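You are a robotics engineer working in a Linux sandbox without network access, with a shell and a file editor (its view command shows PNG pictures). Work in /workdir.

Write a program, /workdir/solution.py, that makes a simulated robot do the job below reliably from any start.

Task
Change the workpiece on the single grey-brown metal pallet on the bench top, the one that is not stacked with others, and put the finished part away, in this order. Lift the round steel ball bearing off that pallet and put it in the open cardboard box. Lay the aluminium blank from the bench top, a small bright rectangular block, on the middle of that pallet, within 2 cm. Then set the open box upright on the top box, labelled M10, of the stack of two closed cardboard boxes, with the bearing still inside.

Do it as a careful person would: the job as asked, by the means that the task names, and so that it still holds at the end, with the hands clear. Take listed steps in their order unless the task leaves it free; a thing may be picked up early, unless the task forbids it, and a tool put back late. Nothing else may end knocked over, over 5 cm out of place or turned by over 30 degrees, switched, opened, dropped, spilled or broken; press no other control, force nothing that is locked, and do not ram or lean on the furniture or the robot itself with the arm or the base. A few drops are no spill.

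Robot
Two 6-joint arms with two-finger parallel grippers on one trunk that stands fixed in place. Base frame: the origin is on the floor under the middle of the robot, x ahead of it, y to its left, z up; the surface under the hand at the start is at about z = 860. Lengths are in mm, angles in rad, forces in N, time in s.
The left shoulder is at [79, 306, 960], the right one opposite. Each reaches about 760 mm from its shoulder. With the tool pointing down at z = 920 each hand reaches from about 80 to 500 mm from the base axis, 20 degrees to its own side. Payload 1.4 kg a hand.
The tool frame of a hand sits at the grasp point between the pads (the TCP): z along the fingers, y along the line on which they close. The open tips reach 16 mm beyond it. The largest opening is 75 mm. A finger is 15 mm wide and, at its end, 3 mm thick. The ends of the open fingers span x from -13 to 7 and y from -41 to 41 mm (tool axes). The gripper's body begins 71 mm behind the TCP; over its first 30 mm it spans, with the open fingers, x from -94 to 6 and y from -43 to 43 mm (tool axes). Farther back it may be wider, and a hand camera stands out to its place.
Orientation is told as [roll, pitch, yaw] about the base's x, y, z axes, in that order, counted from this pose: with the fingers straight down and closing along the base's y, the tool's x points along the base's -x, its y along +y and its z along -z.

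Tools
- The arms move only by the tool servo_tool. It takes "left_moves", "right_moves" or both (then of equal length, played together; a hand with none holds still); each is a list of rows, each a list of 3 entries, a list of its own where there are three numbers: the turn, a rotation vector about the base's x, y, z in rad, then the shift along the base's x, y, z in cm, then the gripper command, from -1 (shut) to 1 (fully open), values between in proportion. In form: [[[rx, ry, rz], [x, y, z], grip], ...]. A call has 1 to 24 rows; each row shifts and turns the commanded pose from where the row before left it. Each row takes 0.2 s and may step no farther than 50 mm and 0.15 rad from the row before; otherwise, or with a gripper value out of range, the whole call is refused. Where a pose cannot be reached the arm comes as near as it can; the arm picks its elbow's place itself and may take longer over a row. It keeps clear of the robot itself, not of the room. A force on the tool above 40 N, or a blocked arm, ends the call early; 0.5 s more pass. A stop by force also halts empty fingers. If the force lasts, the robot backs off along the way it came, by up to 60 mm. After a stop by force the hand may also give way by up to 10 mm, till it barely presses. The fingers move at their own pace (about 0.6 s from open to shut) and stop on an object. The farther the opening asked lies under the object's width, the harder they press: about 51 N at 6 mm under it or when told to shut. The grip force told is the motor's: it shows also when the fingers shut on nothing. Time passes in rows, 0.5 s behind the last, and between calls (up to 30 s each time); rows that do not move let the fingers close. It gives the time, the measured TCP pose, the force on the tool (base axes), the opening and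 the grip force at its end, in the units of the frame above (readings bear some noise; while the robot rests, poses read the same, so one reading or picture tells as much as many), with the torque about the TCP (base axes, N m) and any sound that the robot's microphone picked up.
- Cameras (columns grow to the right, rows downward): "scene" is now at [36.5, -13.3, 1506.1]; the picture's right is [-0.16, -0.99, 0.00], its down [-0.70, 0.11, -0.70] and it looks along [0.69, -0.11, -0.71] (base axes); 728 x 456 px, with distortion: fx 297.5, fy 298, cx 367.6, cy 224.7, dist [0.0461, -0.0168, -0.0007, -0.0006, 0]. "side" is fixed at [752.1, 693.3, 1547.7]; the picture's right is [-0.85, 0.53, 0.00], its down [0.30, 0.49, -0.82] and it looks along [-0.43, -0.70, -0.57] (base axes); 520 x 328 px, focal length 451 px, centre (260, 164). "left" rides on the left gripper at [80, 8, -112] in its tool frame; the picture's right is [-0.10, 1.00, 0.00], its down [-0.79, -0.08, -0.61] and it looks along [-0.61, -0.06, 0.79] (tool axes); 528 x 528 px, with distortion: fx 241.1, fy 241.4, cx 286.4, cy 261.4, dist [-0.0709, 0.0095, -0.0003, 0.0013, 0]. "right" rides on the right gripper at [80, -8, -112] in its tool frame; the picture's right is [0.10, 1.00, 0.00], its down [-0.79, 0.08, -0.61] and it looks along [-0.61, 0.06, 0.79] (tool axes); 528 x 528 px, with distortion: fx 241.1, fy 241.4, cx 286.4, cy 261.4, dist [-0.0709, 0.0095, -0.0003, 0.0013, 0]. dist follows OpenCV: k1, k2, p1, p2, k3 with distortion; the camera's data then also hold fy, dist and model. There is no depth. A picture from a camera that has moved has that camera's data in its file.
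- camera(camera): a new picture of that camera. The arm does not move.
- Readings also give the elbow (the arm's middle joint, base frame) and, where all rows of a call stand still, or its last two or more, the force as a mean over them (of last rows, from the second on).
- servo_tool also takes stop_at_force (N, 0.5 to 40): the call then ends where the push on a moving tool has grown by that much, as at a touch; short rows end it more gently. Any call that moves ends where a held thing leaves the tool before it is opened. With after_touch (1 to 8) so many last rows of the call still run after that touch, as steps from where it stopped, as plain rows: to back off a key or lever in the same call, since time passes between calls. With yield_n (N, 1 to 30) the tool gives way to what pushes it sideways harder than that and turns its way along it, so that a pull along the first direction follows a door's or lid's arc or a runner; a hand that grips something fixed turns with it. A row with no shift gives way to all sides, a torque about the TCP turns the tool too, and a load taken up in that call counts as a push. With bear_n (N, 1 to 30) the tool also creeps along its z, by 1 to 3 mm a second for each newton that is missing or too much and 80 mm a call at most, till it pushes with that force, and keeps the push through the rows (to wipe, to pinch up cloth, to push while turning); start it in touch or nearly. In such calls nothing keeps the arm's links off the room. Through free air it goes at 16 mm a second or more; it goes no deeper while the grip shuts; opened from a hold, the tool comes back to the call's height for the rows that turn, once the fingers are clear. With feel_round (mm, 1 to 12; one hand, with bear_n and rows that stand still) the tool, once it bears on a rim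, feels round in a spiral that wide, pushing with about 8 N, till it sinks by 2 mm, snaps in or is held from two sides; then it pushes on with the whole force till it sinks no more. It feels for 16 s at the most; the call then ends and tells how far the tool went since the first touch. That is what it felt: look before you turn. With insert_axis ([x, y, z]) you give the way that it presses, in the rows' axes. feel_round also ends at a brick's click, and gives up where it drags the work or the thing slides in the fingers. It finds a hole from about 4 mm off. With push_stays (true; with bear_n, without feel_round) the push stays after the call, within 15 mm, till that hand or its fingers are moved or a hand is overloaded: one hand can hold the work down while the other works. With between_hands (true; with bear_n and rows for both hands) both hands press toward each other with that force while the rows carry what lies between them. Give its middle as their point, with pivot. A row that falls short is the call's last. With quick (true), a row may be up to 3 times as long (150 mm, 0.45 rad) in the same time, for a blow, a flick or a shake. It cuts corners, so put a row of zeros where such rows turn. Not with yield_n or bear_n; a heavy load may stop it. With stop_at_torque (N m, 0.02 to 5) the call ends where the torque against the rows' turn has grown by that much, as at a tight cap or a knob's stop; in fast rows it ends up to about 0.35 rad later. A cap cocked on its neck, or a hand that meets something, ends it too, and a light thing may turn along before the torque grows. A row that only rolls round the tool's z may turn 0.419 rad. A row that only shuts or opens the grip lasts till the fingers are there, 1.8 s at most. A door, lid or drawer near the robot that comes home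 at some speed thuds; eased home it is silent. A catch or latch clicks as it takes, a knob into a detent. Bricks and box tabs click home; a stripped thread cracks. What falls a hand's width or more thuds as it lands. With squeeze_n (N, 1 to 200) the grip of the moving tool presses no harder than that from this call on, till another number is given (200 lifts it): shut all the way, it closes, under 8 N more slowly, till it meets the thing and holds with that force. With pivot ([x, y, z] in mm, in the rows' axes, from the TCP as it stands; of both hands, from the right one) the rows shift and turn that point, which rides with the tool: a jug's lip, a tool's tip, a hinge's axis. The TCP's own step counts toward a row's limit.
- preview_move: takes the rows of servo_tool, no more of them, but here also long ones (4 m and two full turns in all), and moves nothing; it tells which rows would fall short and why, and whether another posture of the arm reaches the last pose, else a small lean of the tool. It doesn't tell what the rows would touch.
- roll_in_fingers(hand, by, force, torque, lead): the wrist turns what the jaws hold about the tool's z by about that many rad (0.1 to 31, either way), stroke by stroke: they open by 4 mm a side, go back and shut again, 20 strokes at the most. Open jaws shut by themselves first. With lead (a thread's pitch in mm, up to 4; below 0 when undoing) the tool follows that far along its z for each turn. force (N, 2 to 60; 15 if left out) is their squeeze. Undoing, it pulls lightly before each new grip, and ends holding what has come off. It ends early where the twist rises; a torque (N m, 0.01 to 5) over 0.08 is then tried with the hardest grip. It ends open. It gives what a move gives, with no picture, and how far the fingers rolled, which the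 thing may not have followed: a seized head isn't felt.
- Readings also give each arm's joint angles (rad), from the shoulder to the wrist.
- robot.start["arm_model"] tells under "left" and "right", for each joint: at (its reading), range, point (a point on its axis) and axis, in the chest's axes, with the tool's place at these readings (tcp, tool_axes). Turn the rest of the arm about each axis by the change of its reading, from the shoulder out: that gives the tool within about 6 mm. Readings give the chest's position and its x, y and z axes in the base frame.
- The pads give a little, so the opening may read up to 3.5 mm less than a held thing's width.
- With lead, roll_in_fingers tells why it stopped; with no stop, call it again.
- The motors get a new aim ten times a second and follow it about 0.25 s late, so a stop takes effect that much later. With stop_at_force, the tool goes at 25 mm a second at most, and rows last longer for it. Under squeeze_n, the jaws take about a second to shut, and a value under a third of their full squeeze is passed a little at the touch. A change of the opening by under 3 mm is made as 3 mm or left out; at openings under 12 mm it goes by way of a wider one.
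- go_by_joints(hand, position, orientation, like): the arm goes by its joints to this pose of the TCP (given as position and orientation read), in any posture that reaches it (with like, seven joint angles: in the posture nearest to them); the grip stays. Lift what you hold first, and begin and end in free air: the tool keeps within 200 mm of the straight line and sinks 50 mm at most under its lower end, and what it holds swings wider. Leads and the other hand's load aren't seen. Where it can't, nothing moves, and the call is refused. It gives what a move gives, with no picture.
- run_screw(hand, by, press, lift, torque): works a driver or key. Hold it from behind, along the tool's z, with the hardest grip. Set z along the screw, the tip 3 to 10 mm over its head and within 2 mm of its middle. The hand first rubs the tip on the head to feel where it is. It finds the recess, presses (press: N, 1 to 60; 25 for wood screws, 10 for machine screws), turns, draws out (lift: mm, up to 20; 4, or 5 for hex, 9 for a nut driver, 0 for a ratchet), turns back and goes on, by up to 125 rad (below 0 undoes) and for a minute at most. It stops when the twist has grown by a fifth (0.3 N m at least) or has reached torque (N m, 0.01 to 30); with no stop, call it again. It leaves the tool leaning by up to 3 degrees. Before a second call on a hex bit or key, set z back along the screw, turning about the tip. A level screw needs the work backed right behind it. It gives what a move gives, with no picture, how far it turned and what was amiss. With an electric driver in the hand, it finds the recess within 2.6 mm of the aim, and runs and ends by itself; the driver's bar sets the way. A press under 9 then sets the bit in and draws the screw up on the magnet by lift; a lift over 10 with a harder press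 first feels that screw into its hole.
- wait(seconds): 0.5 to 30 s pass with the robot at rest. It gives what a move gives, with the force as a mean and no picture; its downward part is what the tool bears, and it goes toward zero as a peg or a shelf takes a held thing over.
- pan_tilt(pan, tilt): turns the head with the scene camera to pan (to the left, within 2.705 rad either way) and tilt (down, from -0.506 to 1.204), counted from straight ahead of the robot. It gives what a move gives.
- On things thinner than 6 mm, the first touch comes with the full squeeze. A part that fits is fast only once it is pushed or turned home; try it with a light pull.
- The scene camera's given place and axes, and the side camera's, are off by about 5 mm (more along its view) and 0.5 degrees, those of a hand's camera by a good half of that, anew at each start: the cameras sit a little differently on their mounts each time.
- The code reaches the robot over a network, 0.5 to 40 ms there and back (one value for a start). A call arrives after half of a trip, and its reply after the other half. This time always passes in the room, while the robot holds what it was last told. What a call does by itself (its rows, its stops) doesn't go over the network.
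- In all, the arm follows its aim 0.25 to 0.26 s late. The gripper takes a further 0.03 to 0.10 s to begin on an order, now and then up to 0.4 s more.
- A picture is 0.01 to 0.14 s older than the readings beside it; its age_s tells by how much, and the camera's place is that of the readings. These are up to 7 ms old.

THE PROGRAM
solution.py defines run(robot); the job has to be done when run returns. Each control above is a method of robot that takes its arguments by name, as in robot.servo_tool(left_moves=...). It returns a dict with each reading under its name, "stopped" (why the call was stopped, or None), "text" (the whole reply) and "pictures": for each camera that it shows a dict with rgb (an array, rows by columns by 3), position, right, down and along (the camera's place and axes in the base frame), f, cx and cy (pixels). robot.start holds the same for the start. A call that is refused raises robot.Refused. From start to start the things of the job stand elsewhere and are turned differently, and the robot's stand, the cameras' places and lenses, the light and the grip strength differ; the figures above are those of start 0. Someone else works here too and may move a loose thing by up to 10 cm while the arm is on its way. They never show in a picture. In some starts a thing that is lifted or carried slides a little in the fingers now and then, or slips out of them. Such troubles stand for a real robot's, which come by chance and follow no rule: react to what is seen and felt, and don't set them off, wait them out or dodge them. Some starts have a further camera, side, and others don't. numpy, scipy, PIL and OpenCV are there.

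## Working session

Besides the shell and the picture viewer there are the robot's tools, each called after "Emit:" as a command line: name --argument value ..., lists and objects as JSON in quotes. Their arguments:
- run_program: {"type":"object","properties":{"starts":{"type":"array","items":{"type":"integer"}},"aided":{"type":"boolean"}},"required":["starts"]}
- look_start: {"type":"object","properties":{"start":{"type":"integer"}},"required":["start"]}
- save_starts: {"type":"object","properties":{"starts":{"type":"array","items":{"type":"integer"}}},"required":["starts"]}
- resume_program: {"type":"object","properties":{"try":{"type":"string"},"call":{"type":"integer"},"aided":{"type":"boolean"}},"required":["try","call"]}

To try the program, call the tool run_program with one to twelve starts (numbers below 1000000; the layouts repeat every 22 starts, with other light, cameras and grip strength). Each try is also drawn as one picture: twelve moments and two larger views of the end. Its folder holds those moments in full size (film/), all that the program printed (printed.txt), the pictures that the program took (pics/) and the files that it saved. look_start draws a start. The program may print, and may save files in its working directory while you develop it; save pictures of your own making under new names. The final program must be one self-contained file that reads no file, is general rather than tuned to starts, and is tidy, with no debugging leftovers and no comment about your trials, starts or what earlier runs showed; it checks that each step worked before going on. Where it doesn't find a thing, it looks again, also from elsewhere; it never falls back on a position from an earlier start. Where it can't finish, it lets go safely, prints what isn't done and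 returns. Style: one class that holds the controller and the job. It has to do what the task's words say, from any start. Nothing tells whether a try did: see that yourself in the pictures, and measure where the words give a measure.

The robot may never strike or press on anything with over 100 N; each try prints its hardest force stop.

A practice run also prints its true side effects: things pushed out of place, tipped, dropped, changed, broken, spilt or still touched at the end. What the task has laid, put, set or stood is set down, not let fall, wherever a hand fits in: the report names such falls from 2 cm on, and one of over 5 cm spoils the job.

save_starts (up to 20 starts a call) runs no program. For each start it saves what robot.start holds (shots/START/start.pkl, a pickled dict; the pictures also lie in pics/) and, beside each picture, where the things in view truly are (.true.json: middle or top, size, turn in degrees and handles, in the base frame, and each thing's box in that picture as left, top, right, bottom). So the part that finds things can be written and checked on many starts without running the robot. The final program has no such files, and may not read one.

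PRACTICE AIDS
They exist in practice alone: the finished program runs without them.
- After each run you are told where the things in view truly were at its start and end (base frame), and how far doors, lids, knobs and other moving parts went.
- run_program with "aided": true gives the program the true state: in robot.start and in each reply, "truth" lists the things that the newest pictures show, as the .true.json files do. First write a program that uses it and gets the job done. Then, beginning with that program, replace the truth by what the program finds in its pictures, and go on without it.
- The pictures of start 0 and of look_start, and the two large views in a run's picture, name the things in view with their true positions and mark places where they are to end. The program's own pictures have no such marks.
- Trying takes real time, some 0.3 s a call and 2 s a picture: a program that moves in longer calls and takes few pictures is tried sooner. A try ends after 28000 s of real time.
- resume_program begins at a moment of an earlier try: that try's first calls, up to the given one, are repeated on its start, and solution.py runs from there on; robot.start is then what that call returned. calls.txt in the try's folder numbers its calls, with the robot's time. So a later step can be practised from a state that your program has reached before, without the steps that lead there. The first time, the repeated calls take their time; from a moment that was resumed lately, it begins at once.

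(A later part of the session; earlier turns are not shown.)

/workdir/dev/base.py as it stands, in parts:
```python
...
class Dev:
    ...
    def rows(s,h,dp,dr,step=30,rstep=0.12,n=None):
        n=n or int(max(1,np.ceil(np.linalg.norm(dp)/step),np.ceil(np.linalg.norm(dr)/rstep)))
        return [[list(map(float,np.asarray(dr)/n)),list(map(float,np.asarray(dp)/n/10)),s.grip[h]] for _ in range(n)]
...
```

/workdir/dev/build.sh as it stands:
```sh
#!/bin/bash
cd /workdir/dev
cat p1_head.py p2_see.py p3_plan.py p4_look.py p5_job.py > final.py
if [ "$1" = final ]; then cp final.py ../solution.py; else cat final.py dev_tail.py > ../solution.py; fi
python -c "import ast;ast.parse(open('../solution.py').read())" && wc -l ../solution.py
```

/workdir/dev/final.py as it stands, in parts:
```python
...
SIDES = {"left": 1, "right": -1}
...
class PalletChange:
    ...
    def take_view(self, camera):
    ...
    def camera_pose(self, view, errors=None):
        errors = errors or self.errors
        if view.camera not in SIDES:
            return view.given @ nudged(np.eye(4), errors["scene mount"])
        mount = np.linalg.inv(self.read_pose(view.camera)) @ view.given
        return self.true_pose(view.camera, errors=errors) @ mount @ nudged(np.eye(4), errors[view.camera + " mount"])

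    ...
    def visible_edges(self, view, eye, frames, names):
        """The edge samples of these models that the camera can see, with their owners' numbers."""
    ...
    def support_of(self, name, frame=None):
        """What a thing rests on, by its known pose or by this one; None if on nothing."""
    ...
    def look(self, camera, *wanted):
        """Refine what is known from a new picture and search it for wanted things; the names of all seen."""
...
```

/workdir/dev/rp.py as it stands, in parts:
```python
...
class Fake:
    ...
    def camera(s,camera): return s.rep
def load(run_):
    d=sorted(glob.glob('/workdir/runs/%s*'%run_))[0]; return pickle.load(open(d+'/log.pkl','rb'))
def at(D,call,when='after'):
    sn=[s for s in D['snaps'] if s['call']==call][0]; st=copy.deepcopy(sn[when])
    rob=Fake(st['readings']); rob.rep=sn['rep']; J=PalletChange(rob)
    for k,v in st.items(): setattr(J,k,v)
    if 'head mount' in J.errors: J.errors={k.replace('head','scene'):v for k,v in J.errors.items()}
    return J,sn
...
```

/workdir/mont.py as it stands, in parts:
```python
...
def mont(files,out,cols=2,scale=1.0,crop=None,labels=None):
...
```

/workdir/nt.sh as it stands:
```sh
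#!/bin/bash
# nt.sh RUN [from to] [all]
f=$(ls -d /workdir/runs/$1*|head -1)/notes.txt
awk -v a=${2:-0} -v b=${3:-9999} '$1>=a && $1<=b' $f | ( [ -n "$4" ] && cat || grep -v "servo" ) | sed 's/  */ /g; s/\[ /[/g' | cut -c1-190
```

View /workdir/runs/019_start2012/film.png

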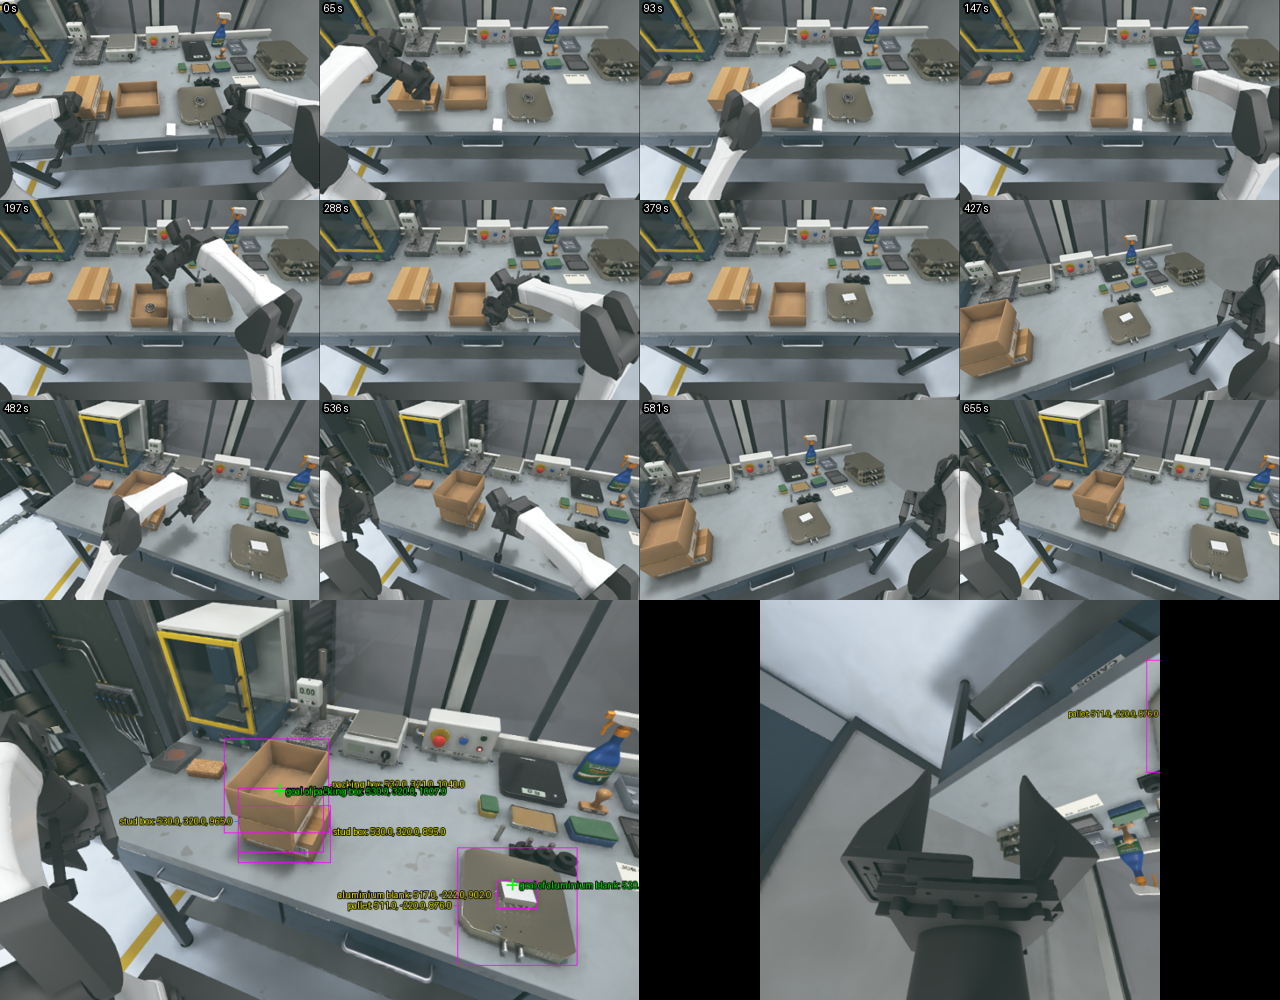

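```bash
cd /workdir/dev && ./build.sh; cd /workdir/runs/019_start2012; ls pics | head -120 | tr '\n' ' '; sed -n 150,240p calls.txt | tr '\n' ';'
```

```text
1781 ../solution.py
000_left.json 000_left.png 000_right.json 000_right.png 000_scene.json 000_scene.png 000_side.json 000_side.png 008_scene.json 008_scene.png 011_left.json 011_left.png 015_right.json 015_right.png 023_left.json 023_left.png 025_left.json 025_left.png 031_left.json 031_left.png 033_left.json 033_left.png 037_left.json 037_left.png 038_scene.json 038_scene.png 044_left.json 044_left.png 045_scene.json 045_scene.png 057_left.json 057_left.png 061_scene.json 061_scene.png 065_right.json 065_right.png 067_right.json 067_right.png 070_right.json 070_right.png 073_right.json 073_right.png 083_scene.json 083_scene.png 088_right.json 088_right.png 093_right.json 093_right.png 096_right.json 096_right.png 106_scene.json 106_scene.png 111_right.json 111_right.png 114_right.json 114_right.png 117_right.json 117_right.png 119_right.json 119_right.png 124_right.json 124_right.png 127_right.json 127_right.png 133_right.json 133_right.png 141_scene.json 141_scene.png 144_right.json 144_right.png 146_right.json 146_right.png 152_right.json 152_right.png 156_right.json 156_right.png 160_right.json 160_right.png 182_scene.json 182_scene.png 186_right.json 186_right.png 188_right.json 188_right.png 193_right.json 193_right.png 203_scene.json 203_scene.png 207_right.json 207_right.png 213_right.json 213_right.png 218_right.json 218_right.png 223_right.json 223_right.png 230_scene.json 230_scene.png 234_right.json 234_right.png 237_right.json 237_right.png 239_right.json 239_right.png 244_right.json 244_right.png 246_right.json 246_right.png 248_right.json 248_right.png 260_right.json 260_right.png 264_scene.json 264_scene.png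 267_left.json 267_left.png 269_left.json 269_left.png 274_left.json 274_left.png 150 244.9 s servo_tool;151 247.5 s servo_tool;152 249.1 s servo_tool;153 255.1 s servo_tool;154 258.1 s servo_tool;155 259.1 s pan_tilt;156 259.1 s camera;157 266.6 s servo_tool;158 272.9 s servo_tool;159 272.9 s camera;160 276.4 s servo_tool;161 276.5 s camera;162 278.8 s servo_tool;163 279.5 s servo_tool;164 280.2 s servo_tool;165 281.4 s servo_tool;166 281.4 s camera;167 284.2 s servo_tool;168 286.5 s servo_tool;169 288.1 s servo_tool;170 289.1 s servo_tool;171 291.5 s servo_tool;172 293.0 s servo_tool;173 298.8 s servo_tool;174 299.8 s pan_tilt;175 299.8 s camera;176 302.4 s servo_tool;177 308.3 s servo_tool;178 309.3 s servo_tool;179 309.3 s camera;180 313.6 s servo_tool;181 315.2 s servo_tool;182 316.6 s servo_tool;183 318.1 s servo_tool;184 318.1 s camera;185 319.2 s servo_tool;186 320.7 s servo_tool;187 322.3 s servo_tool;188 323.5 s servo_tool;189 323.5 s camera;190 324.9 s servo_tool;191 326.2 s servo_tool;192 327.5 s servo_tool;193 329.4 s servo_tool;194 329.4 s camera;195 331.2 s servo_tool;196 332.8 s servo_tool;197 333.5 s servo_tool;198 338.4 s servo_tool;199 339.4 s pan_tilt;200 339.4 s camera;201 342.1 s servo_tool;202 347.1 s servo_tool;203 347.8 s servo_tool;204 347.8 s camera;205 350.4 s servo_tool;206 351.1 s servo_tool;207 351.1 s camera;208 352.4 s servo_tool;209 352.4 s camera;210 354.1 s servo_tool;211 356.6 s servo_tool;212 357.3 s servo_tool;213 357.4 s camera;214 363.0 s servo_tool;215 363.1 s camera;216 364.5 s servo_tool;217 364.5 s camera;218 366.1 s servo_tool;219 366.8 s servo_tool;220 367.5 s servo_tool;221 368.2 s servo_tool;222 369.0 s servo_tool;223 369.7 s servo_tool;224 370.4 s servo_tool;225 371.1 s servo_tool;226 371.9 s servo_tool;227 372.8 s servo_tool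;228 373.9 s servo_tool;229 373.9 s camera;230 379.4 s servo_tool;231 380.4 s pan_tilt;232 380.4 s camera;233 383.5 s servo_tool;234 388.5 s servo_tool;235 388.5 s camera;236 391.7 s servo_tool;237 391.7 s camera;238 394.5 s servo_tool;239 395.2 s servo_tool;240 395.9 s servo_tool;
```

Emit:
run_program --starts '[2012,2006]' --aided true

```text
start 2012: the program ran to its end; ended at 296 s after 215 calls; force stops 0; side effects: none; picture: runs/020_start2012/film.png
truly, at the start (base frame, mm): ball bearing middle [520.0, -220.0, 899.0], turned 0.0 degrees; packing box middle [557.0, 81.0, 900.0], turned 91.0 degrees; aluminium blank middle [386.0, -66.0, 870.0], turned -7.0 degrees; pallet middle [511.0, -220.0, 876.0], turned 0.0 degrees; stud box middle [530.0, 320.0, 965.0], turned 0.0 degrees; stud box middle [530.0, 320.0, 895.0], turned 90.0 degrees; dowel pin middle [670.0, -300.0, 895.0], turned 0.0 degrees; dowel block middle [670.0, -300.0, 875.0], turned -90.0 degrees; dowel pin middle [670.0, -255.0, 895.0], turned 0.0 degrees; left bench drawer middle [533.0, 553.0, 711.0], slid to 0.0 (shut 0.0, open 380.0); right bench drawer middle [533.0, -553.0, 711.0], slid to 0.0 (shut 0.0, open 380.0); dowel pin middle [700.0, -200.0, 887.0], turned 0.0 degrees; middle bench drawer middle [533.0, 0.0, 711.0], slid to 0.0 (shut 0.0, open 380.0); job card middle [690.0, -530.0, 860.0], turned -90.0 degrees
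truly, at the end (base frame, mm): ball bearing middle [528.0, 322.0, 1011.0], turned 98.0 degrees; packing box middle [529.0, 323.0, 1040.0], turned -180.0 degrees; aluminium blank middle [521.0, -218.0, 902.0], turned 11.0 degrees; pallet middle [511.0, -220.0, 876.0], turned 0.0 degrees; stud box middle [530.0, 320.0, 965.0], turned 0.0 degrees; stud box middle [530.0, 320.0, 895.0], turned 90.0 degrees
truly, parts that move: left bench drawer slides from 0 (shut) to 380 (open) mm: 0 at the start, 0 to 0 on the way, 0 at the end; right bench drawer slides from 0 (shut) to 380 (open) mm: 0 at the start, 0 to 0 on the way, 0 at the end; middle bench drawer slides from 0 (shut) to 380 (open) mm: 0 at the start, 0 to 0 on the way, 0 at the end; heater switch turns from 0 (shut) to 90 (open) degrees: 0 at the start, 0 to 0 on the way, 0 at the end; bench scale tare button slides from 0 (shut) to 2 (open) mm: -0 at the start, -0 to -0 on the way, -0 at the end; gauge lifting handle slides from 0 (shut) to 42 (open) mm: -0 at the start, -0 to -0 on the way, -0 at the end
Setback: the right hand was stopped: stopped in row 6 (right hand): the held thing left the tool; the commanded pose is now the measured one
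Setback: the bearing isn't where it was
The job is done.

start 2006: the program ran to its end; ended at 240 s after 169 calls; force stops 0; side effects: none; picture: runs/020_start2006/film.png
truly, at the start (base frame, mm): ball bearing middle [570.0, -270.0, 899.0], turned 0.0 degrees; packing box middle [607.0, 11.0, 900.0], turned 96.0 degrees; aluminium blank middle [437.0, -64.0, 870.0], turned 137.0 degrees; pallet middle [561.0, -270.0, 876.0], turned 0.0 degrees; stud box middle [580.0, 270.0, 965.0], turned 0.0 degrees; stud box middle [580.0, 270.0, 895.0], turned 90.0 degrees; dowel pin middle [720.0, -305.0, 895.0], turned 0.0 degrees; dowel pin middle [720.0, -350.0, 895.0], turned 0.0 degrees; dowel block middle [720.0, -350.0, 875.0], turned -90.0 degrees; dowel pin middle [750.0, -250.0, 887.0], turned 0.0 degrees; middle bench drawer middle [583.0, -50.0, 711.0], slid to 0.0 (shut 0.0, open 380.0); left bench drawer middle [583.0, 503.0, 711.0], slid to 0.0 (shut 0.0, open 380.0); right bench drawer middle [583.0, -603.0, 711.0], slid to 0.0 (shut 0.0, open 380.0); job card middle [740.0, -580.0, 860.0], turned -90.0 degrees
truly, at the end (base frame, mm): ball bearing middle [580.0, 270.0, 1011.0], turned 84.0 degrees; packing box middle [581.0, 272.0, 1040.0], turned -179.0 degrees; aluminium blank middle [573.0, -271.0, 902.0], turned 93.0 degrees; pallet middle [561.0, -270.0, 876.0], turned 0.0 degrees; stud box middle [580.0, 270.0, 965.0], turned 0.0 degrees
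truly, parts that move: middle bench drawer slides from 0 (shut) to 380 (open) mm: 0 at the start, 0 to 0 on the way, 0 at the end; left bench drawer slides from 0 (shut) to 380 (open) mm: 0 at the start, 0 to 0 on the way, 0 at the end; right bench drawer slides from 0 (shut) to 380 (open) mm: 0 at the start, 0 to 0 on the way, 0 at the end; heater switch turns from 0 (shut) to 90 (open) degrees: 0 at the start, 0 to 0 on the way, 0 at the end; cell stop button slides from 0 (shut) to 6 (open) mm: 0 at the start, 0 to 0 on the way, 0 at the end; gauge lifting handle slides from 0 (shut) to 42 (open) mm: -0 at the start, -0 to -0 on the way, -0 at the end
The job is done.
```

```bash
cd /workdir/runs/019_start2012 && cat /workdir/mont.py; grep camera calls.txt | awk '{print $1}' > /tmp/cc; ls pics/*.png | grep -v 000_ | xargs -n1 basename > /tmp/pp; paste /tmp/cc /tmp/pp | head -70 | tr '\n' ';'; python - <<'E'
import sys,cv2
sys.path.insert(0,'/workdir')
from mont import mont
cc=open('/tmp/cc').read().split(); pp=open('/tmp/pp').read().split()
sel=[(c,p) for c,p in zip(cc,pp) if 104<=int(c)<=200]
ims=[cv2.imread('pics/'+p) for c,p in sel]
ims=[cv2.resize(i[:, 136:592],(528,528)) if i.shape[1]==728 else i for i in ims]
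mont(ims,'/workdir/v/a.png',5,0.6,labels=[c+' '+p for c,p in sel])
E
```

```text
import sys,cv2,numpy as np
def mont(files,out,cols=2,scale=1.0,crop=None,labels=None):
    ims=[]
    for i,f in enumerate(files):
        im=cv2.imread(f) if isinstance(f,str) else f
        if crop: im=im[crop[1]:crop[3],crop[0]:crop[2]]
        im=cv2.resize(im,None,fx=scale,fy=scale,interpolation=cv2.INTER_CUBIC if scale>1 else cv2.INTER_AREA)
        lab=labels[i] if labels else (f[-28:] if isinstance(f,str) else str(i))
        cv2.putText(im,lab,(4,14),0,0.45,(0,255,255),1,cv2.LINE_AA)
        ims.append(im)
    h=max(i.shape[0] for i in ims);w=max(i.shape[1] for i in ims)
    rows=(len(ims)+cols-1)//cols
    M=np.zeros((rows*h,cols*w,3),np.uint8)
    for k,i in enumerate(ims): M[k//cols*h:k//cols*h+i.shape[0],k%cols*w:k%cols*w+i.shape[1]]=i
    cv2.imwrite(out,M)
if __name__=='__main__':
    mont(sys.argv[4:],sys.argv[1],int(sys.argv[2]),float(sys.argv[3]))
6	008_scene.png;8	011_left.png;11	015_right.png;16	023_left.png;18	025_left.png;23	031_left.png;25	033_left.png;28	037_left.png;29	038_scene.png;34	044_left.png;35	045_scene.png;46	057_left.png;49	061_scene.png;52	065_right.png;54	067_right.png;57	070_right.png;60	073_right.png;68	083_scene.png;72	088_right.png;77	093_right.png;80	096_right.png;88	106_scene.png;92	111_right.png;95	114_right.png;98	117_right.png;100	119_right.png;104	124_right.png;107	127_right.png;112	133_right.png;119	141_scene.png;122	144_right.png;124	146_right.png;129	152_right.png;133	156_right.png;137	160_right.png;156	182_scene.png;159	186_right.png;161	188_right.png;166	193_right.png;175	203_scene.png;179	207_right.png;184	213_right.png;189	218_right.png;194	223_right.png;200	230_scene.png;204	234_right.png;207	237_right.png;209	239_right.png;213	244_right.png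;215	246_right.png;217	248_right.png;229	260_right.png;232	264_scene.png;235	267_left.png;237	269_left.png;242	274_left.png;245	277_left.png;248	281_left.png;249	282_scene.png;252	285_left.png;253	286_scene.png;255	288_left.png;256	289_scene.png;263	296_left.png;264	297_left.png;267	300_scene.png;269	302_scene.png;271	304_scene.png;273	306_right.png;275	308_right.png;
```

View /workdir/v/a.png

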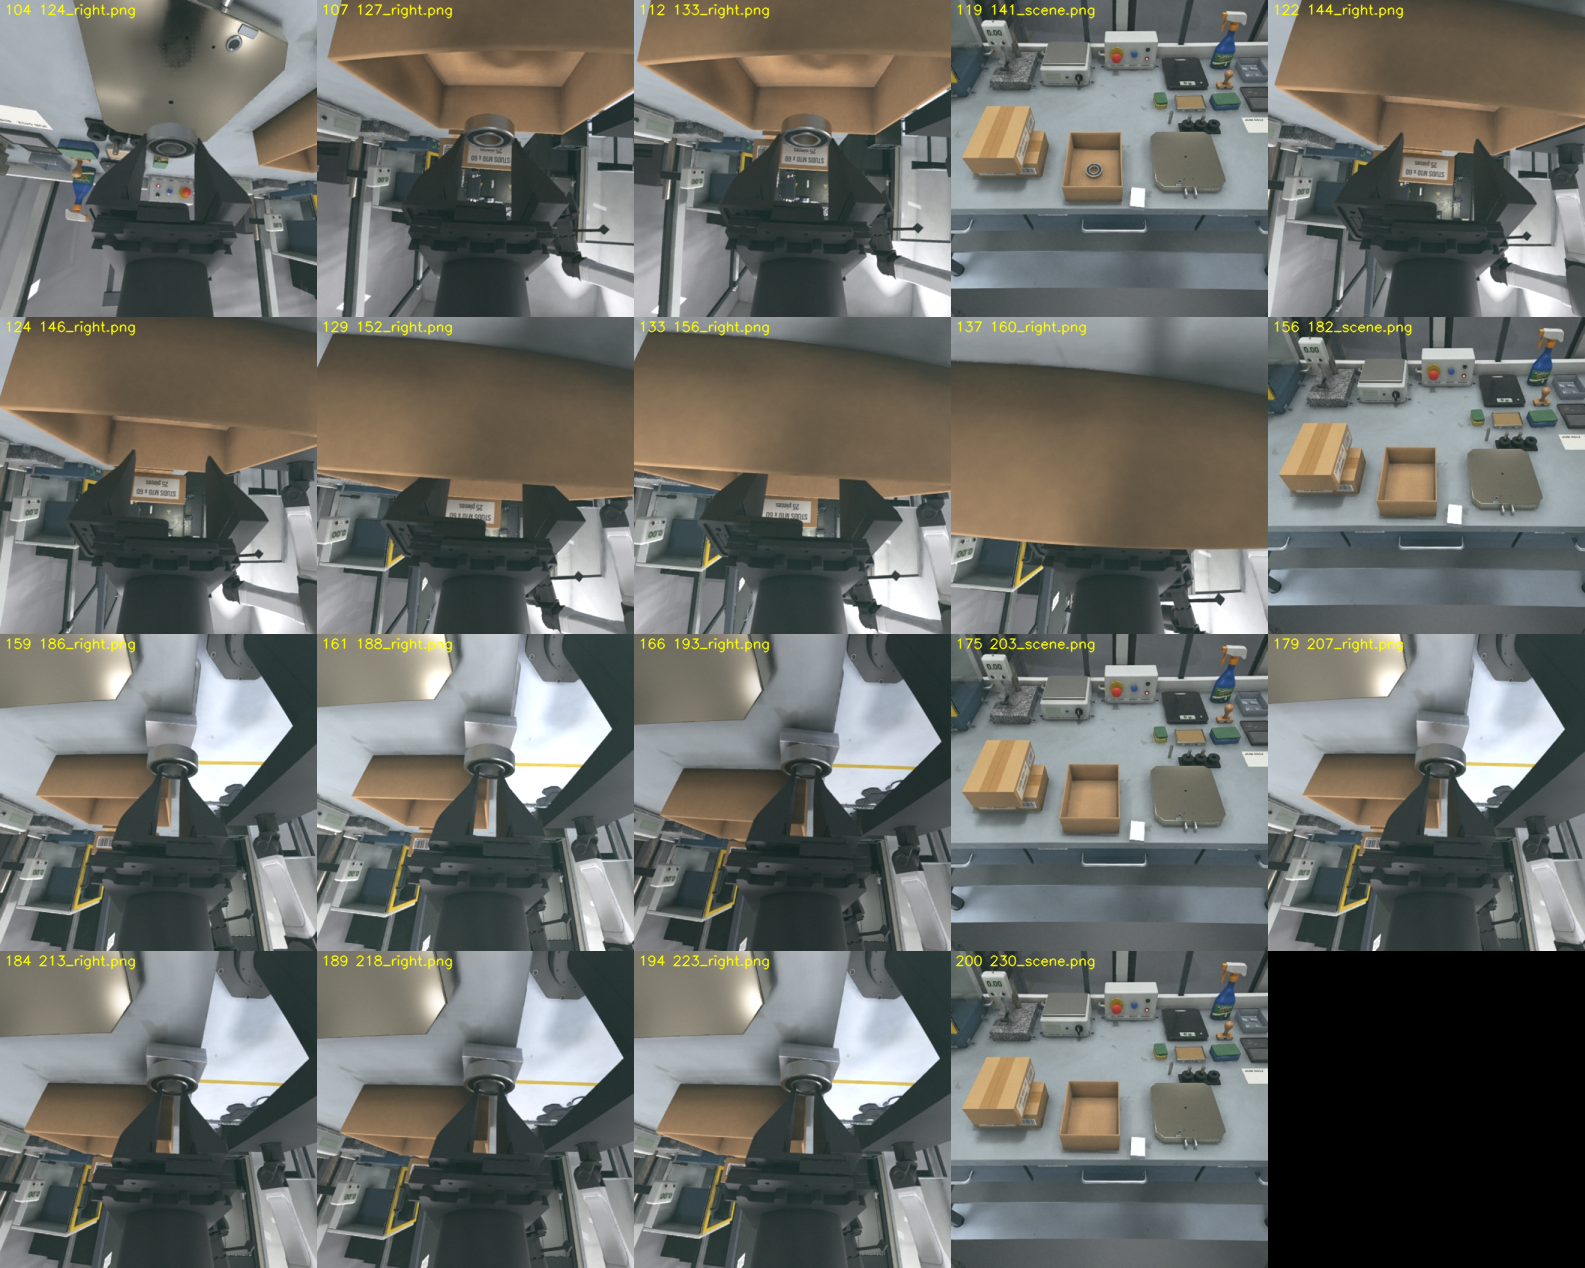

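```bash
cd /workdir && ./nt.sh 020_start2012 50 125 all | cut -c1-220; grep -l "left the tool" runs/*/printed.txt | while read f; do echo $f $(grep -o "row [0-9]* ([a-z]* hand): the held" $f | cut -d' ' -f2); done | tail -40
```

```text
 50 102.0 servo r 1 ask [-1.5 -0.8 -1.2] got [-0.6 0.1 -0.6] at [506.9 -226.2 981. ] tilt 28 F [-0.2 -0.6 -0.3] w 75.0 
 51 102.0 look right ('bearing',) | fin 0.87/410 box 0.89/915 pal 0.97/675 bea 0.96/299 | bea[-8 -6 0] 0.1s
 52 103.3 servo r 3 ask [-1. -1.5 -35.6] got [-0.1 -1.2 -35.3] at [506.9 -227. 945.7] tilt 28 F [4. 1.3 2.6] w 75.0 
 53 103.3 look right ('bearing',) | fin 0.87/410 box 0.95/592 pal 0.98/672 bea 0.95/304 | bea[-7 -6 0] 0.2s
 54 104.6 servo r 3 ask [0.3 -0.6 -34.9] got [1. 0.5 -31. ] at [507.1 -226.2 914.1] tilt 28 F [2.6 -1.1 2.7] w 75.0 
 55 105.3 servo r 1 ask [-0.7 -1.1 -3.9] got [-1.1 -0.4 -4. ] at [506. -226.6 910.1] tilt 28 F [-3. -0.9 1.8] w 75.0 
 56 105.3 look right ('bearing',) | fin 0.90/409 box 0.89/253 pal 0.97/661 bea 0.94/307 | bea[-7 -6 0] 0.2s
 56 105.3 GRASP right bearing 52
 57 107.1 servo r 1 ask [0. 0. 0.] got [0.5 -1.4 0.2] at [506.9 -227.7 910.3] tilt 28 F [-3.8 -0.4 1.6] w 50.8 
 58 109.5 servo r 6 ask [-0.4 0.4 70. ] got [-1. 0.1 61.4] at [505.9 -227.7 971.7] tilt 27 F [1.2 0.4 0.5] w 0.0 stopped in row 6 (right hand): the held thing left the tool; the commanded po
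 58 109.5 SETBACK the right hand was stopped: stopped in row 6 (right hand): the held thing left the tool; the commanded pose is now the measured one
 58 109.5 RELEASE right
 59 110.7 servo r 1 ask [0. 0. 0.] got [0. 0. 0.] at [505.9 -227.7 971.7] tilt 27 F [0. 0.7 0.2] w 63.8 
 60 112.2 servo r 5 ask [-24.5 -4.2 50.1] got [-25.1 -5.1 41.4] at [480.8 -232.8 1013.1] tilt 26 F [0.6 -0.7 -3.7] w 63.8 
 61 112.9 servo r 1 ask [0.5 0.9 8.7] got [0.2 1.2 9.9] at [481. -231.6 1023. ] tilt 27 F [0.3 -0.1 -0.9] w 63.8 
 62 117.9 servo r 22 ask [-267.7 -264. 56.9] got [-269.5 -261.2 64.7] at [211.5 -492.8 1087.7] tilt 21 F [2.5 -1.5 2.9] w 63.8 
 62 117.9 WORK
 64 118.9 look scene ('top box', 'box', 'pallet', 'blank', 'bearing') | top 0.87/520 box 0.82/1001 pal 0.90/331 bla 0.98/160 low 0.93/290 ; bea 0.96/104 ; top 0.87/520 box 0.82/1001 pal 0.90
 64 118.9 PICK bearing
 65 121.9 servo r 1 ask [0. 0. 0.] got [0. 0.7 -0.1] at [211.4 -492. 1087.6] tilt 21 F [1.8 -2.1 1.5] w 75.0 
 66 126.8 servo r 22 ask [286.4 258.4 -106.8] got [285.2 252.9 -106.4] at [496.6 -239.1 981.2] tilt 28 F [-6.9 -1. -3.3] w 75.0 
 67 126.8 look right ('bearing',) | fin 0.91/409 box 0.90/833 pal 0.97/673 bea 0.95/286 | bea[-7 -6 1] 0.5s
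 68 128.1 servo r 1 ask [4.9 0.4 -1.2] got [6.8 1. -0.3] at [503.2 -238.6 981.5] tilt 28 F [-5.2 -0.9 -2.4] w 75.0 
 69 128.8 servo r 1 ask [-1.8 -0.6 -0.9] got [1. -0.2 -0.2] at [504.2 -238.8 981.2] tilt 28 F [4.9 0. 2.9] w 75.0 
 70 129.5 servo r 1 ask [-2.8 -0.4 -0.7] got [-2.8 -0.2 -5.5] at [501.4 -239. 975.8] tilt 28 F [3.9 0.2 0.7] w 75.0 
 71 130.2 servo r 1 ask [-0. -0.2 4.8] got [-1.8 -0.6 0. ] at [499.6 -239.6 975.8] tilt 27 F [-1.8 -0.2 -2. ] w 75.0 
 72 130.2 look right ('bearing',) | fin 0.87/410 box 0.92/807 pal 0.97/700 bea 0.96/295 | bea[-7 -6 0] 0.2s
 73 131.1 servo r 1 ask [1.7 -0.1 4.6] got [1.5 0.2 3.7] at [501.1 -239. 979.5] tilt 28 F [-4.2 -0.4 -3.4] w 75.0 
 74 131.1 look right ('bearing',) | fin 0.88/410 box 0.91/809 pal 0.97/697 bea 0.96/296 | bea[-7 -6 0] 0.2s
 75 132.4 servo r 3 ask [0.7 -0.6 -33.4] got [1.8 -0.3 -26.9] at [502.6 -239.3 952. ] tilt 29 F [4.5 0.1 2.4] w 75.0 
 76 133.1 servo r 1 ask [-1. -0.3 -6.6] got [-0.4 0.3 -1.7] at [502.2 -239. 950.3] tilt 29 F [-0.1 -0.8 0.4] w 75.0 
 77 133.8 servo r 1 ask [-0.6 -0.6 -4.9] got [-0.2 -1.2 -3.5] at [502. -240.2 946.8] tilt 28 F [-2.4 -0.2 0.2] w 75.0 
 78 133.8 look right ('bearing',) | fin 0.91/409 box 0.94/539 pal 0.96/653 bea 0.18/301 ; fin 0.91/409 box 0.94/539 pal 0.96/653 ; fin 0.91/409 bea 0.93/193 ; fin 0.91/409 box 0.94/538 pal 0
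 78 133.8 SETBACK the bearing isn't where it was
 79 145.1 servo r 3 ask [-0.4 -0.2 32.8] got [-3.9 0.4 28.2] at [498.2 -238.9 975.8] tilt 27 F [-9.3 -1.3 -3. ] w 75.0 
 80 150.1 servo r 22 ask [-284.8 -256.6 104.2] got [-285.8 -254.1 104.6] at [212.4 -493. 1080.4] tilt 20 F [3.3 -1.5 2.8] w 75.0 
 80 150.1 WORK
 82 151.1 look scene ('top box', 'box', 'pallet', 'blank', 'bearing') | top 0.87/520 box 0.82/1001 pal 0.89/331 bla 0.98/160 low 0.93/290 bea 0.96/97 | 0.4s
 82 151.1 PICK bearing
 83 152.8 servo r 1 ask [0. 0. 0.] got [-0.1 0. -0. ] at [212.2 -493.1 1080.3] tilt 20 F [2.2 -1.1 1.7] w 75.0 
 84 157.8 servo r 22 ask [342.7 243.1 -99. ] got [343.1 237.9 -99.5] at [555.3 -255.2 980.9] tilt 35 F [-8.6 -0.7 -2.5] w 75.0 
 85 157.8 look right ('bearing',) | fin 0.92/408 box 0.91/385 pal 0.97/466 bea 0.96/272 | bea[-9 -7 1] 0.4s
 86 158.9 servo r 1 ask [4.1 1.7 0.2] got [6.2 1.2 2.3] at [560.1 -256.1 982.8] tilt 36 F [1.9 -0.1 1.1] w 75.0 
 87 159.6 servo r 1 ask [-2. 0.5 -2.1] got [0.7 2.7 -3.3] at [560.8 -253.4 979.5] tilt 36 F [0.4 -1.1 0.7] w 75.0 
 88 160.3 servo r 1 ask [-2.7 -2.2 1.2] got [-1.6 -0.9 -0.4] at [559.2 -254.3 979.1] tilt 36 F [6.3 0.1 2.6] w 75.0 
 89 161.1 servo r 1 ask [-1.1 -1.3 1.6] got [-0.3 -1.6 -0.4] at [558.9 -255.9 978.7] tilt 36 F [6.5 -0.2 0.9] w 75.0 
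 90 161.1 look right ('bearing',) | fin 0.90/409 box 0.91/396 pal 0.98/470 bea 0.97/283 | bea[-9 -7 1] 0.1s
 91 162.3 servo r 3 ask [4. -0.9 -32.7] got [-1.1 -1. -24.9] at [557.4 -255.4 953.3] tilt 32 F [-10. -0.4 -3.6] w 75.0 
 92 163.0 servo r 1 ask [5. 0.1 -7.6] got [4.1 0.3 -10.1] at [561.5 -255.1 943.1] tilt 32 F [-12. -0.5 -2.9] w 75.0 
 93 163.7 servo r 1 ask [0.9 -0.2 2.6] got [2.1 0.1 1.9] at [563.7 -255. 945. ] tilt 32 F [-0.3 0.6 1.1] w 75.0 
 94 163.7 look right ('bearing',) | fin 0.90/409 box 0.93/323 pal 0.97/453 bea 0.96/293 | bea[-10 -7 1] 0.2s
 95 165.1 servo r 3 ask [3.5 0.7 -34.9] got [3.3 0.7 -31.3] at [567. -254.5 914. ] tilt 28 F [-9.2 -0.5 -0.8] w 75.0 
 96 165.8 servo r 1 ask [0.2 0. -3.3] got [1.4 0.5 -2.9] at [568.4 -254.1 911.1] tilt 28 F [-2.7 0.1 -1. ] w 75.0 
 97 165.8 look right ('bearing',) | fin 0.86/410 box 0.85/225 pal 0.96/421 bea 0.91/311 | bea[-9 -7 1] 0.2s
 97 165.8 GRASP right bearing 52
 98 167.5 servo r 1 ask [0. 0. 0.] got [0.5 -0.4 0.2] at [570.1 -255.5 911.6] tilt 28 F [0.5 0.5 1.4] w 50.8 
 99 169.3 servo r 6 ask [-12.5 -0.7 69.8] got [-16. -1.3 50.4] at [554. -256.8 961.9] tilt 33 F [-1.3 -0.2 -3.8] w 50.8 
100 170.2 servo r 2 ask [3.5 0.6 18.9] got [1.2 0.3 17.3] at [555.3 -256.5 979.3] tilt 36 F [5.2 0.5 -0.4] w 50.8 
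101 170.2 look right () | fin 0.86/367 bea 0.90/296 ; fin 0.87/378 bea 0.94/290 ; fin 0.86/367 box 0.90/417 pal 0.98/525 bea 0.90/296 | bea[-8 -7 0] tilt 9/8 0.6s
101 170.2 LAY box
102 175.9 servo r 22 ask [-63.6 270.8 4. ] got [-60.7 265.2 12.4] at [493.6 10.4 990.9] tilt 44 F [-4.9 -3.8 -2.3] w 50.8 
103 176.6 servo r 1 ask [0.1 4.2 -8.6] got [0.9 4.2 -4.2] at [494.6 14.6 986.7] tilt 44 F [-2.5 -2.4 -2.1] w 50.8 
104 176.6 look right ('box',) | fin 0.82/366 bea 0.93/290 ; fin 0.82/366 bea 0.94/287 ; fin 0.82/366 top 0.83/389 box 0.86/2240 pal 1.00/112 low 0.86/253 bea 0.93/290 | bea[-4 -4 0] tilt 16/
105 178.3 servo r 1 ask [-5.7 -1.1 -0.9] got [-4.3 -1.3 -12.8] at [495. 13.5 970.6] tilt 42 F [3.9 3.1 0. ] w 50.8 
106 179.3 servo r 2 ask [-1.4 0.2 12. ] got [-0.9 1. 5.2] at [494.2 14.5 975.8] tilt 43 F [6.3 3.9 -0.8] w 50.8 
107 180.0 servo r 1 ask [-0.5 -0.8 6.7] got [0.7 0.1 6. ] at [494.9 14.6 981.9] tilt 43 F [-0.5 -0.4 -3.4] w 50.8 
108 180.0 look right ('box',) | fin 0.86/365 bea 0.94/289 ; fin 0.86/365 bea 0.94/287 ; fin 0.86/365 top 0.87/403 box 0.87/2454 pal 1.00/118 low 0.88/240 bea 0.94/289 | bea[-4 -3 1] tilt 16/
108 180.0 SET_DOWN right 864.7415232199411
109 182.7 servo r 8 ask [-1.3 -0.8 -79.8] got [-3.5 -0. -60.3] at [491.2 14.5 920.6] tilt 29 F [-10.4 -6.8 -4.5] w 50.8 
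110 183.7 servo r 2 ask [1.8 -1. -18. ] got [1.6 -0.8 -16.3] at [492.8 13.7 904.3] tilt 27 F [-9.6 -7.5 -3.8] w 50.6 
111 184.6 servo r 2 ask [0.1 -0.3 -13.4] got [0.7 0.9 -11.9] at [493.4 14.7 892.4] tilt 27 F [3.4 1.6 0.4] w 50.6 
112 185.3 servo r 1 ask [0. 0. -3.] got [0.9 0.1 -1. ] at [494.3 14.8 891.4] tilt 27 F [6.1 4.3 1.5] w 50.6 
113 186.0 servo r 1 ask [0. 0. -3.] got [-0.6 0.4 -3.7] at [493.8 15.2 887.7] tilt 27 F [3. 2.1 1.3] w 50.6 
114 186.7 servo r 1 ask [0. 0. -3.] got [-0.1 0.2 -0.2] at [493.7 15.4 887.5] tilt 27 F [1.9 1.9 3. ] w 50.6 
115 187.5 servo r 1 ask [0. 0. -3.] got [0.1 0.3 -0.1] at [493.8 15.7 887.3] tilt 27 F [5.9 4.4 3.7] w 50.6 
115 187.5 RELEASE right
116 188.4 servo r 1 ask [0. 0. 0.] got [1.7 0.7 -4.1] at [495.5 16.4 883.3] tilt 28 F [1.8 1.2 0.8] w 63.6 
117 190.7 servo r 9 ask [-1.1 -2. 99.3] got [1.4 -1.9 85.6] at [496.9 14.5 968.9] tilt 42 F [8.6 5.9 1.4] w 63.6 
118 191.6 servo r 2 ask [-2.2 0.1 12.2] got [-0.6 -0.7 15.1] at [496.3 13.8 984. ] tilt 44 F [3.4 2.4 0.4] w 63.6 
119 191.6 look right ('bearing',) | fin 0.88/404 top 0.90/374 box 0.87/2491 pal 1.00/108 low 0.87/251 bea 0.91/329 | bea[-6 -6 1] 0.8s
120 197.3 servo r 22 ask [-277.2 -516.3 93.6] got [-290.5 -503.4 99.9] at [206.2 -489.7 1084.6] tilt 21 F [0.5 2.1 -0.6] w 63.6 
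120 197.3 WORK
122 198.3 look scene ('top box', 'box', 'pallet', 'blank', 'bearing') | top 0.87/520 box 0.83/1001 pal 0.89/331 bla 0.98/160 low 0.93/290 bea 0.97/101 | 0.4s
122 198.3 PICK blank
123 199.9 servo r 1 ask [0. 0. 0.] got [-0. 0. 0.1] at [206.1 -489.7 1084.7] tilt 21 F [-1.2 1.5 -2. ] w 63.6 
124 205.1 servo r 22 ask [159.2 432.9 -135.1] got [165.8 418.8 -134.7] at [371.9 -70.9 950. ] tilt 35 F [-5.4 -4.9 -3.6] w 63.6 
125 205.1 look right ('blank',) | fin 0.92/406 top 0.93/126 box 0.85/1238 pal 0.82/425 bla 0.95/354 low 0.80/90 | bla[-7 -4 0] 1.2s
runs/007_start0/printed.txt 6
runs/008_start1/printed.txt 6 22
runs/008_start13/printed.txt 6
runs/009_start8/printed.txt 6 6 5
runs/011_start153/printed.txt 6
runs/011_start167/printed.txt 9
runs/012_start17/printed.txt 6
runs/012_start2/printed.txt 7
runs/012_start5/printed.txt 1 4 5 2
runs/013_start22/printed.txt 2
runs/013_start23/printed.txt 5
runs/014_start23/printed.txt 1
runs/014_start24/printed.txt 6 6
runs/014_start25/printed.txt 6 6 1 6
runs/014_start26/printed.txt 6 6
runs/014_start29/printed.txt 7 7
runs/015_start47/printed.txt 2
runs/015_start51/printed.txt 8 11
runs/015_start56/printed.txt 6 5
runs/015_start61/printed.txt 6
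runs/016_start24/printed.txt 8
runs/016_start25/printed.txt 7 2
runs/016_start29/printed.txt 6
runs/016_start45/printed.txt 8 8
runs/016_start49/printed.txt 7 7
runs/016_start56/printed.txt 6
runs/018_start1023/printed.txt 2
runs/018_start1032/printed.txt 9
runs/019_start2006/printed.txt 5 5
runs/019_start2012/printed.txt 6 6 15 6
runs/020_start2012/printed.txt 6
```

```bash
cd /workdir && cat > solution.py <<'E'
def run(robot):
    s = robot.start
    print(s["text"][:900]); print(s.get("stopped"))
    for _ in range(2):
        r = robot.wait(seconds=0.5)
        print(r["right_gripper_width"], r["right_grip_force"], r["right_position"])
    r = robot.camera(camera="scene")
    print([(t["name"], t["centre"], t.get("tilt")) for t in r["truth"] if "bearing" in t["name"]])
E
```

```text
(no output)
```

Emit:
resume_program --try "019_start2012" --call 139 --aided true

```text
start 2012: the program ran to its end; ended at 229 s after 3 calls; force stops 0; side effects: bearing was dropped, not set down; ball bearing was let fall 10 cm into its place; picture: runs/021_start2012/film.png
truly, at the start (base frame, mm): ball bearing middle [520.0, -220.0, 899.0], turned 0.0 degrees; packing box middle [557.0, 81.0, 900.0], turned 91.0 degrees; aluminium blank middle [386.0, -66.0, 870.0], turned -7.0 degrees; pallet middle [511.0, -220.0, 876.0], turned 0.0 degrees; stud box middle [530.0, 320.0, 965.0], turned 0.0 degrees; stud box middle [530.0, 320.0, 895.0], turned 90.0 degrees; dowel pin middle [670.0, -300.0, 895.0], turned 0.0 degrees; dowel block middle [670.0, -300.0, 875.0], turned -90.0 degrees; dowel pin middle [670.0, -255.0, 895.0], turned 0.0 degrees; left bench drawer middle [533.0, 553.0, 711.0], slid to 0.0 (shut 0.0, open 380.0); right bench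 drawer middle [533.0, -553.0, 711.0], slid to 0.0 (shut 0.0, open 380.0); dowel pin middle [700.0, -200.0, 887.0], turned 0.0 degrees; middle bench drawer middle [533.0, 0.0, 711.0], slid to 0.0 (shut 0.0, open 380.0); job card middle [690.0, -530.0, 860.0], turned -90.0 degrees
truly, at the end (base frame, mm): ball bearing middle [472.0, 54.0, 871.0], turned 64.0 degrees; packing box middle [481.0, 58.0, 900.0], turned -180.0 degrees; aluminium blank middle [386.0, -66.0, 870.0], turned -7.0 degrees; pallet middle [511.0, -220.0, 876.0], turned 0.0 degrees; stud box middle [530.0, 320.0, 965.0], turned 0.0 degrees; middle bench drawer middle [533.0, 0.0, 711.0], slid to 0.0 (shut 0.0, open 380.0); stud box middle [530.0, 320.0, 895.0], turned 90.0 degrees; dowel pin middle [700.0, -200.0, 887.0], turned 0.0 degrees; dowel pin middle [670.0, -255.0, 895.0], turned 0.0 degrees; dowel pin middle [670.0, -300.0, 895.0], turned 0.0 degrees; dowel block middle [670.0, -300.0, 875.0], turned -90.0 degrees; oiling sponge middle [810.0, -178.0, 875.0]; heater switch middle [910.0, 142.0, 905.0], turned to 0.0 degrees (shut 0.0, open 90.0)
truly, parts that move: left bench drawer slides from 0 (shut) to 380 (open) mm: 0 at the start, 0 to 0 on the way, 0 at the end; right bench drawer slides from 0 (shut) to 380 (open) mm: 0 at the start, 0 to 0 on the way, 0 at the end; middle bench drawer slides from 0 (shut) to 380 (open) mm: 0 at the start, 0 to 0 on the way, 0 at the end; heater switch turns from 0 (shut) to 90 (open) degrees: 0 at the start, 0 to 0 on the way, 0 at the end
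clock: 227.1
left_position: [218.1, 495.6, 1085.0]
left_orientation: [-0.021, -0.366, 0.859]
left_ft_force: [-0.6, -0.1, -0.8]
left_wrist_torque: [0.02, 0.02, 0.02]
left_gripper_width: 44.5
left_grip_force: 0.1
left_joint angles: [-0.908, -0.162, 0.0, 1.546, 1.393, 1.532, -0.045]
left_elbow: [45.9, 282.0, 1221.1]
right_position: [471.6, 47.4, 942.7]
right_orientation: [0.089, -0.757, 1.482]
right_ft_force: [-1.0, -1.1, -1.4]
right_wrist_torque: [-0.08, -0.02, -0.03]
right_gripper_width: 21.4
right_grip_force: 0.1
right_joint angles: [0.564, 0.815, 0.0, 0.92, 0.962, 0.93, -0.803]
right_elbow: [239.0, -186.9, 1141.0]
right joints allow a turn about the tool's z of: [2.967, -1.222]
chest position: [0.0, -0.0, 960.0]
chest axes: [[1.0, 0.0, 0.0], [0.0, 1.0, 0.0], [0.0, 0.0, 1.0]]
head pan, tilt: [-0.002, 0.901]
stopped in row 6 (right hand): the held thing left the tool; the commanded pose i
stopped in row 6 (right hand): the held thing left the tool; the commanded pose is now the measured one
0.0 29.8 [471.2, 47.9, 942.4]
0.0 29.9 [471.2, 47.9, 942.4]
[('ball bearing', [472.0, 54.0, 871.0], 0)]
```

```bash
cd /workdir/dev && ./build.sh && cat > t_open.py <<'E'
import sys; sys.path.insert(0,'/workdir/dev')
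from rp import *
gaps=[]; rows=[]
for d in sorted(glob.glob('/workdir/runs/01[5-8]_*')+glob.glob('/workdir/runs/020_*')):
    try: D=pickle.load(open(d+'/log.pkl','rb'))
    except Exception: continue
    for i,(n,k,rep) in enumerate(D['log']):
        if n=='servo_tool':
            for hand in SIDES:
                m=k.get(hand+'_moves')
                if m and len(m)==1 and not np.any(m[0][0]) and not np.any(m[0][1]) and m[0][2]>-1:
                    gaps.append(((m[0][2]+1)/2*75-rep[hand+'_gripper_width'],d[-14:],i+1))
    for sn in D['snaps']:
        if sn['camera']=='scene' and 'bearing' in sn['wanted']:
            J,_=at(D,sn['call'],'after')
            if J.support_of('bearing')=='box':
                v=J.take_view('scene'); eye=J.camera_pose(v)
                a=len(J.visible_edges(v,eye,J.things,['bearing'])[0])
                v.covered[:]=False
                b=len(J.visible_edges(v,eye,{'bearing':J.things['bearing']},['bearing'])[0])
                J2,_=at(D,sn['call'],'before'); seen=J2.look('scene',*sn['wanted'])
                rows.append((a,b,'bearing' in seen,J.support_of('box'),d[-14:],sn['call']))
gaps.sort(); print(len(gaps),gaps[:3],gaps[-8:])
import collections
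c=collections.Counter((r[0]//8*8,r[1],r[2],r[3]) for r in rows)
for k in sorted(c,key=str): print(k,c[k])
print([r for r in rows if r[0]>20 and not r[2]])
E
time python t_open.py
```

```text
1781 ../solution.py
494 [(-0.6000000000000014, '/017_start1021', 43), (-0.6000000000000014, '/017_start1021', 122), (-0.6000000000000014, 'ns/016_start25', 167)] [(0.6000000000000014, '/018_start1024', 94), (0.6000000000000014, '/018_start1024', 134), (0.6000000000000014, '/018_start1024', 160), (0.6000000000000014, 'ns/015_start51', 138), (0.6000000000000014, 'ns/016_start56', 167), (0.7000000000000028, '/018_start1023', 133), (0.7000000000000028, '/018_start1028', 38), (0.7999999999999972, 'ns/016_start63', 186)]
(48, 48, True, 'bench') 181
(48, 48, True, 'top box') 40
[]
real	5m1.044s
user	6m35.618s
sys	0m10.360s
```

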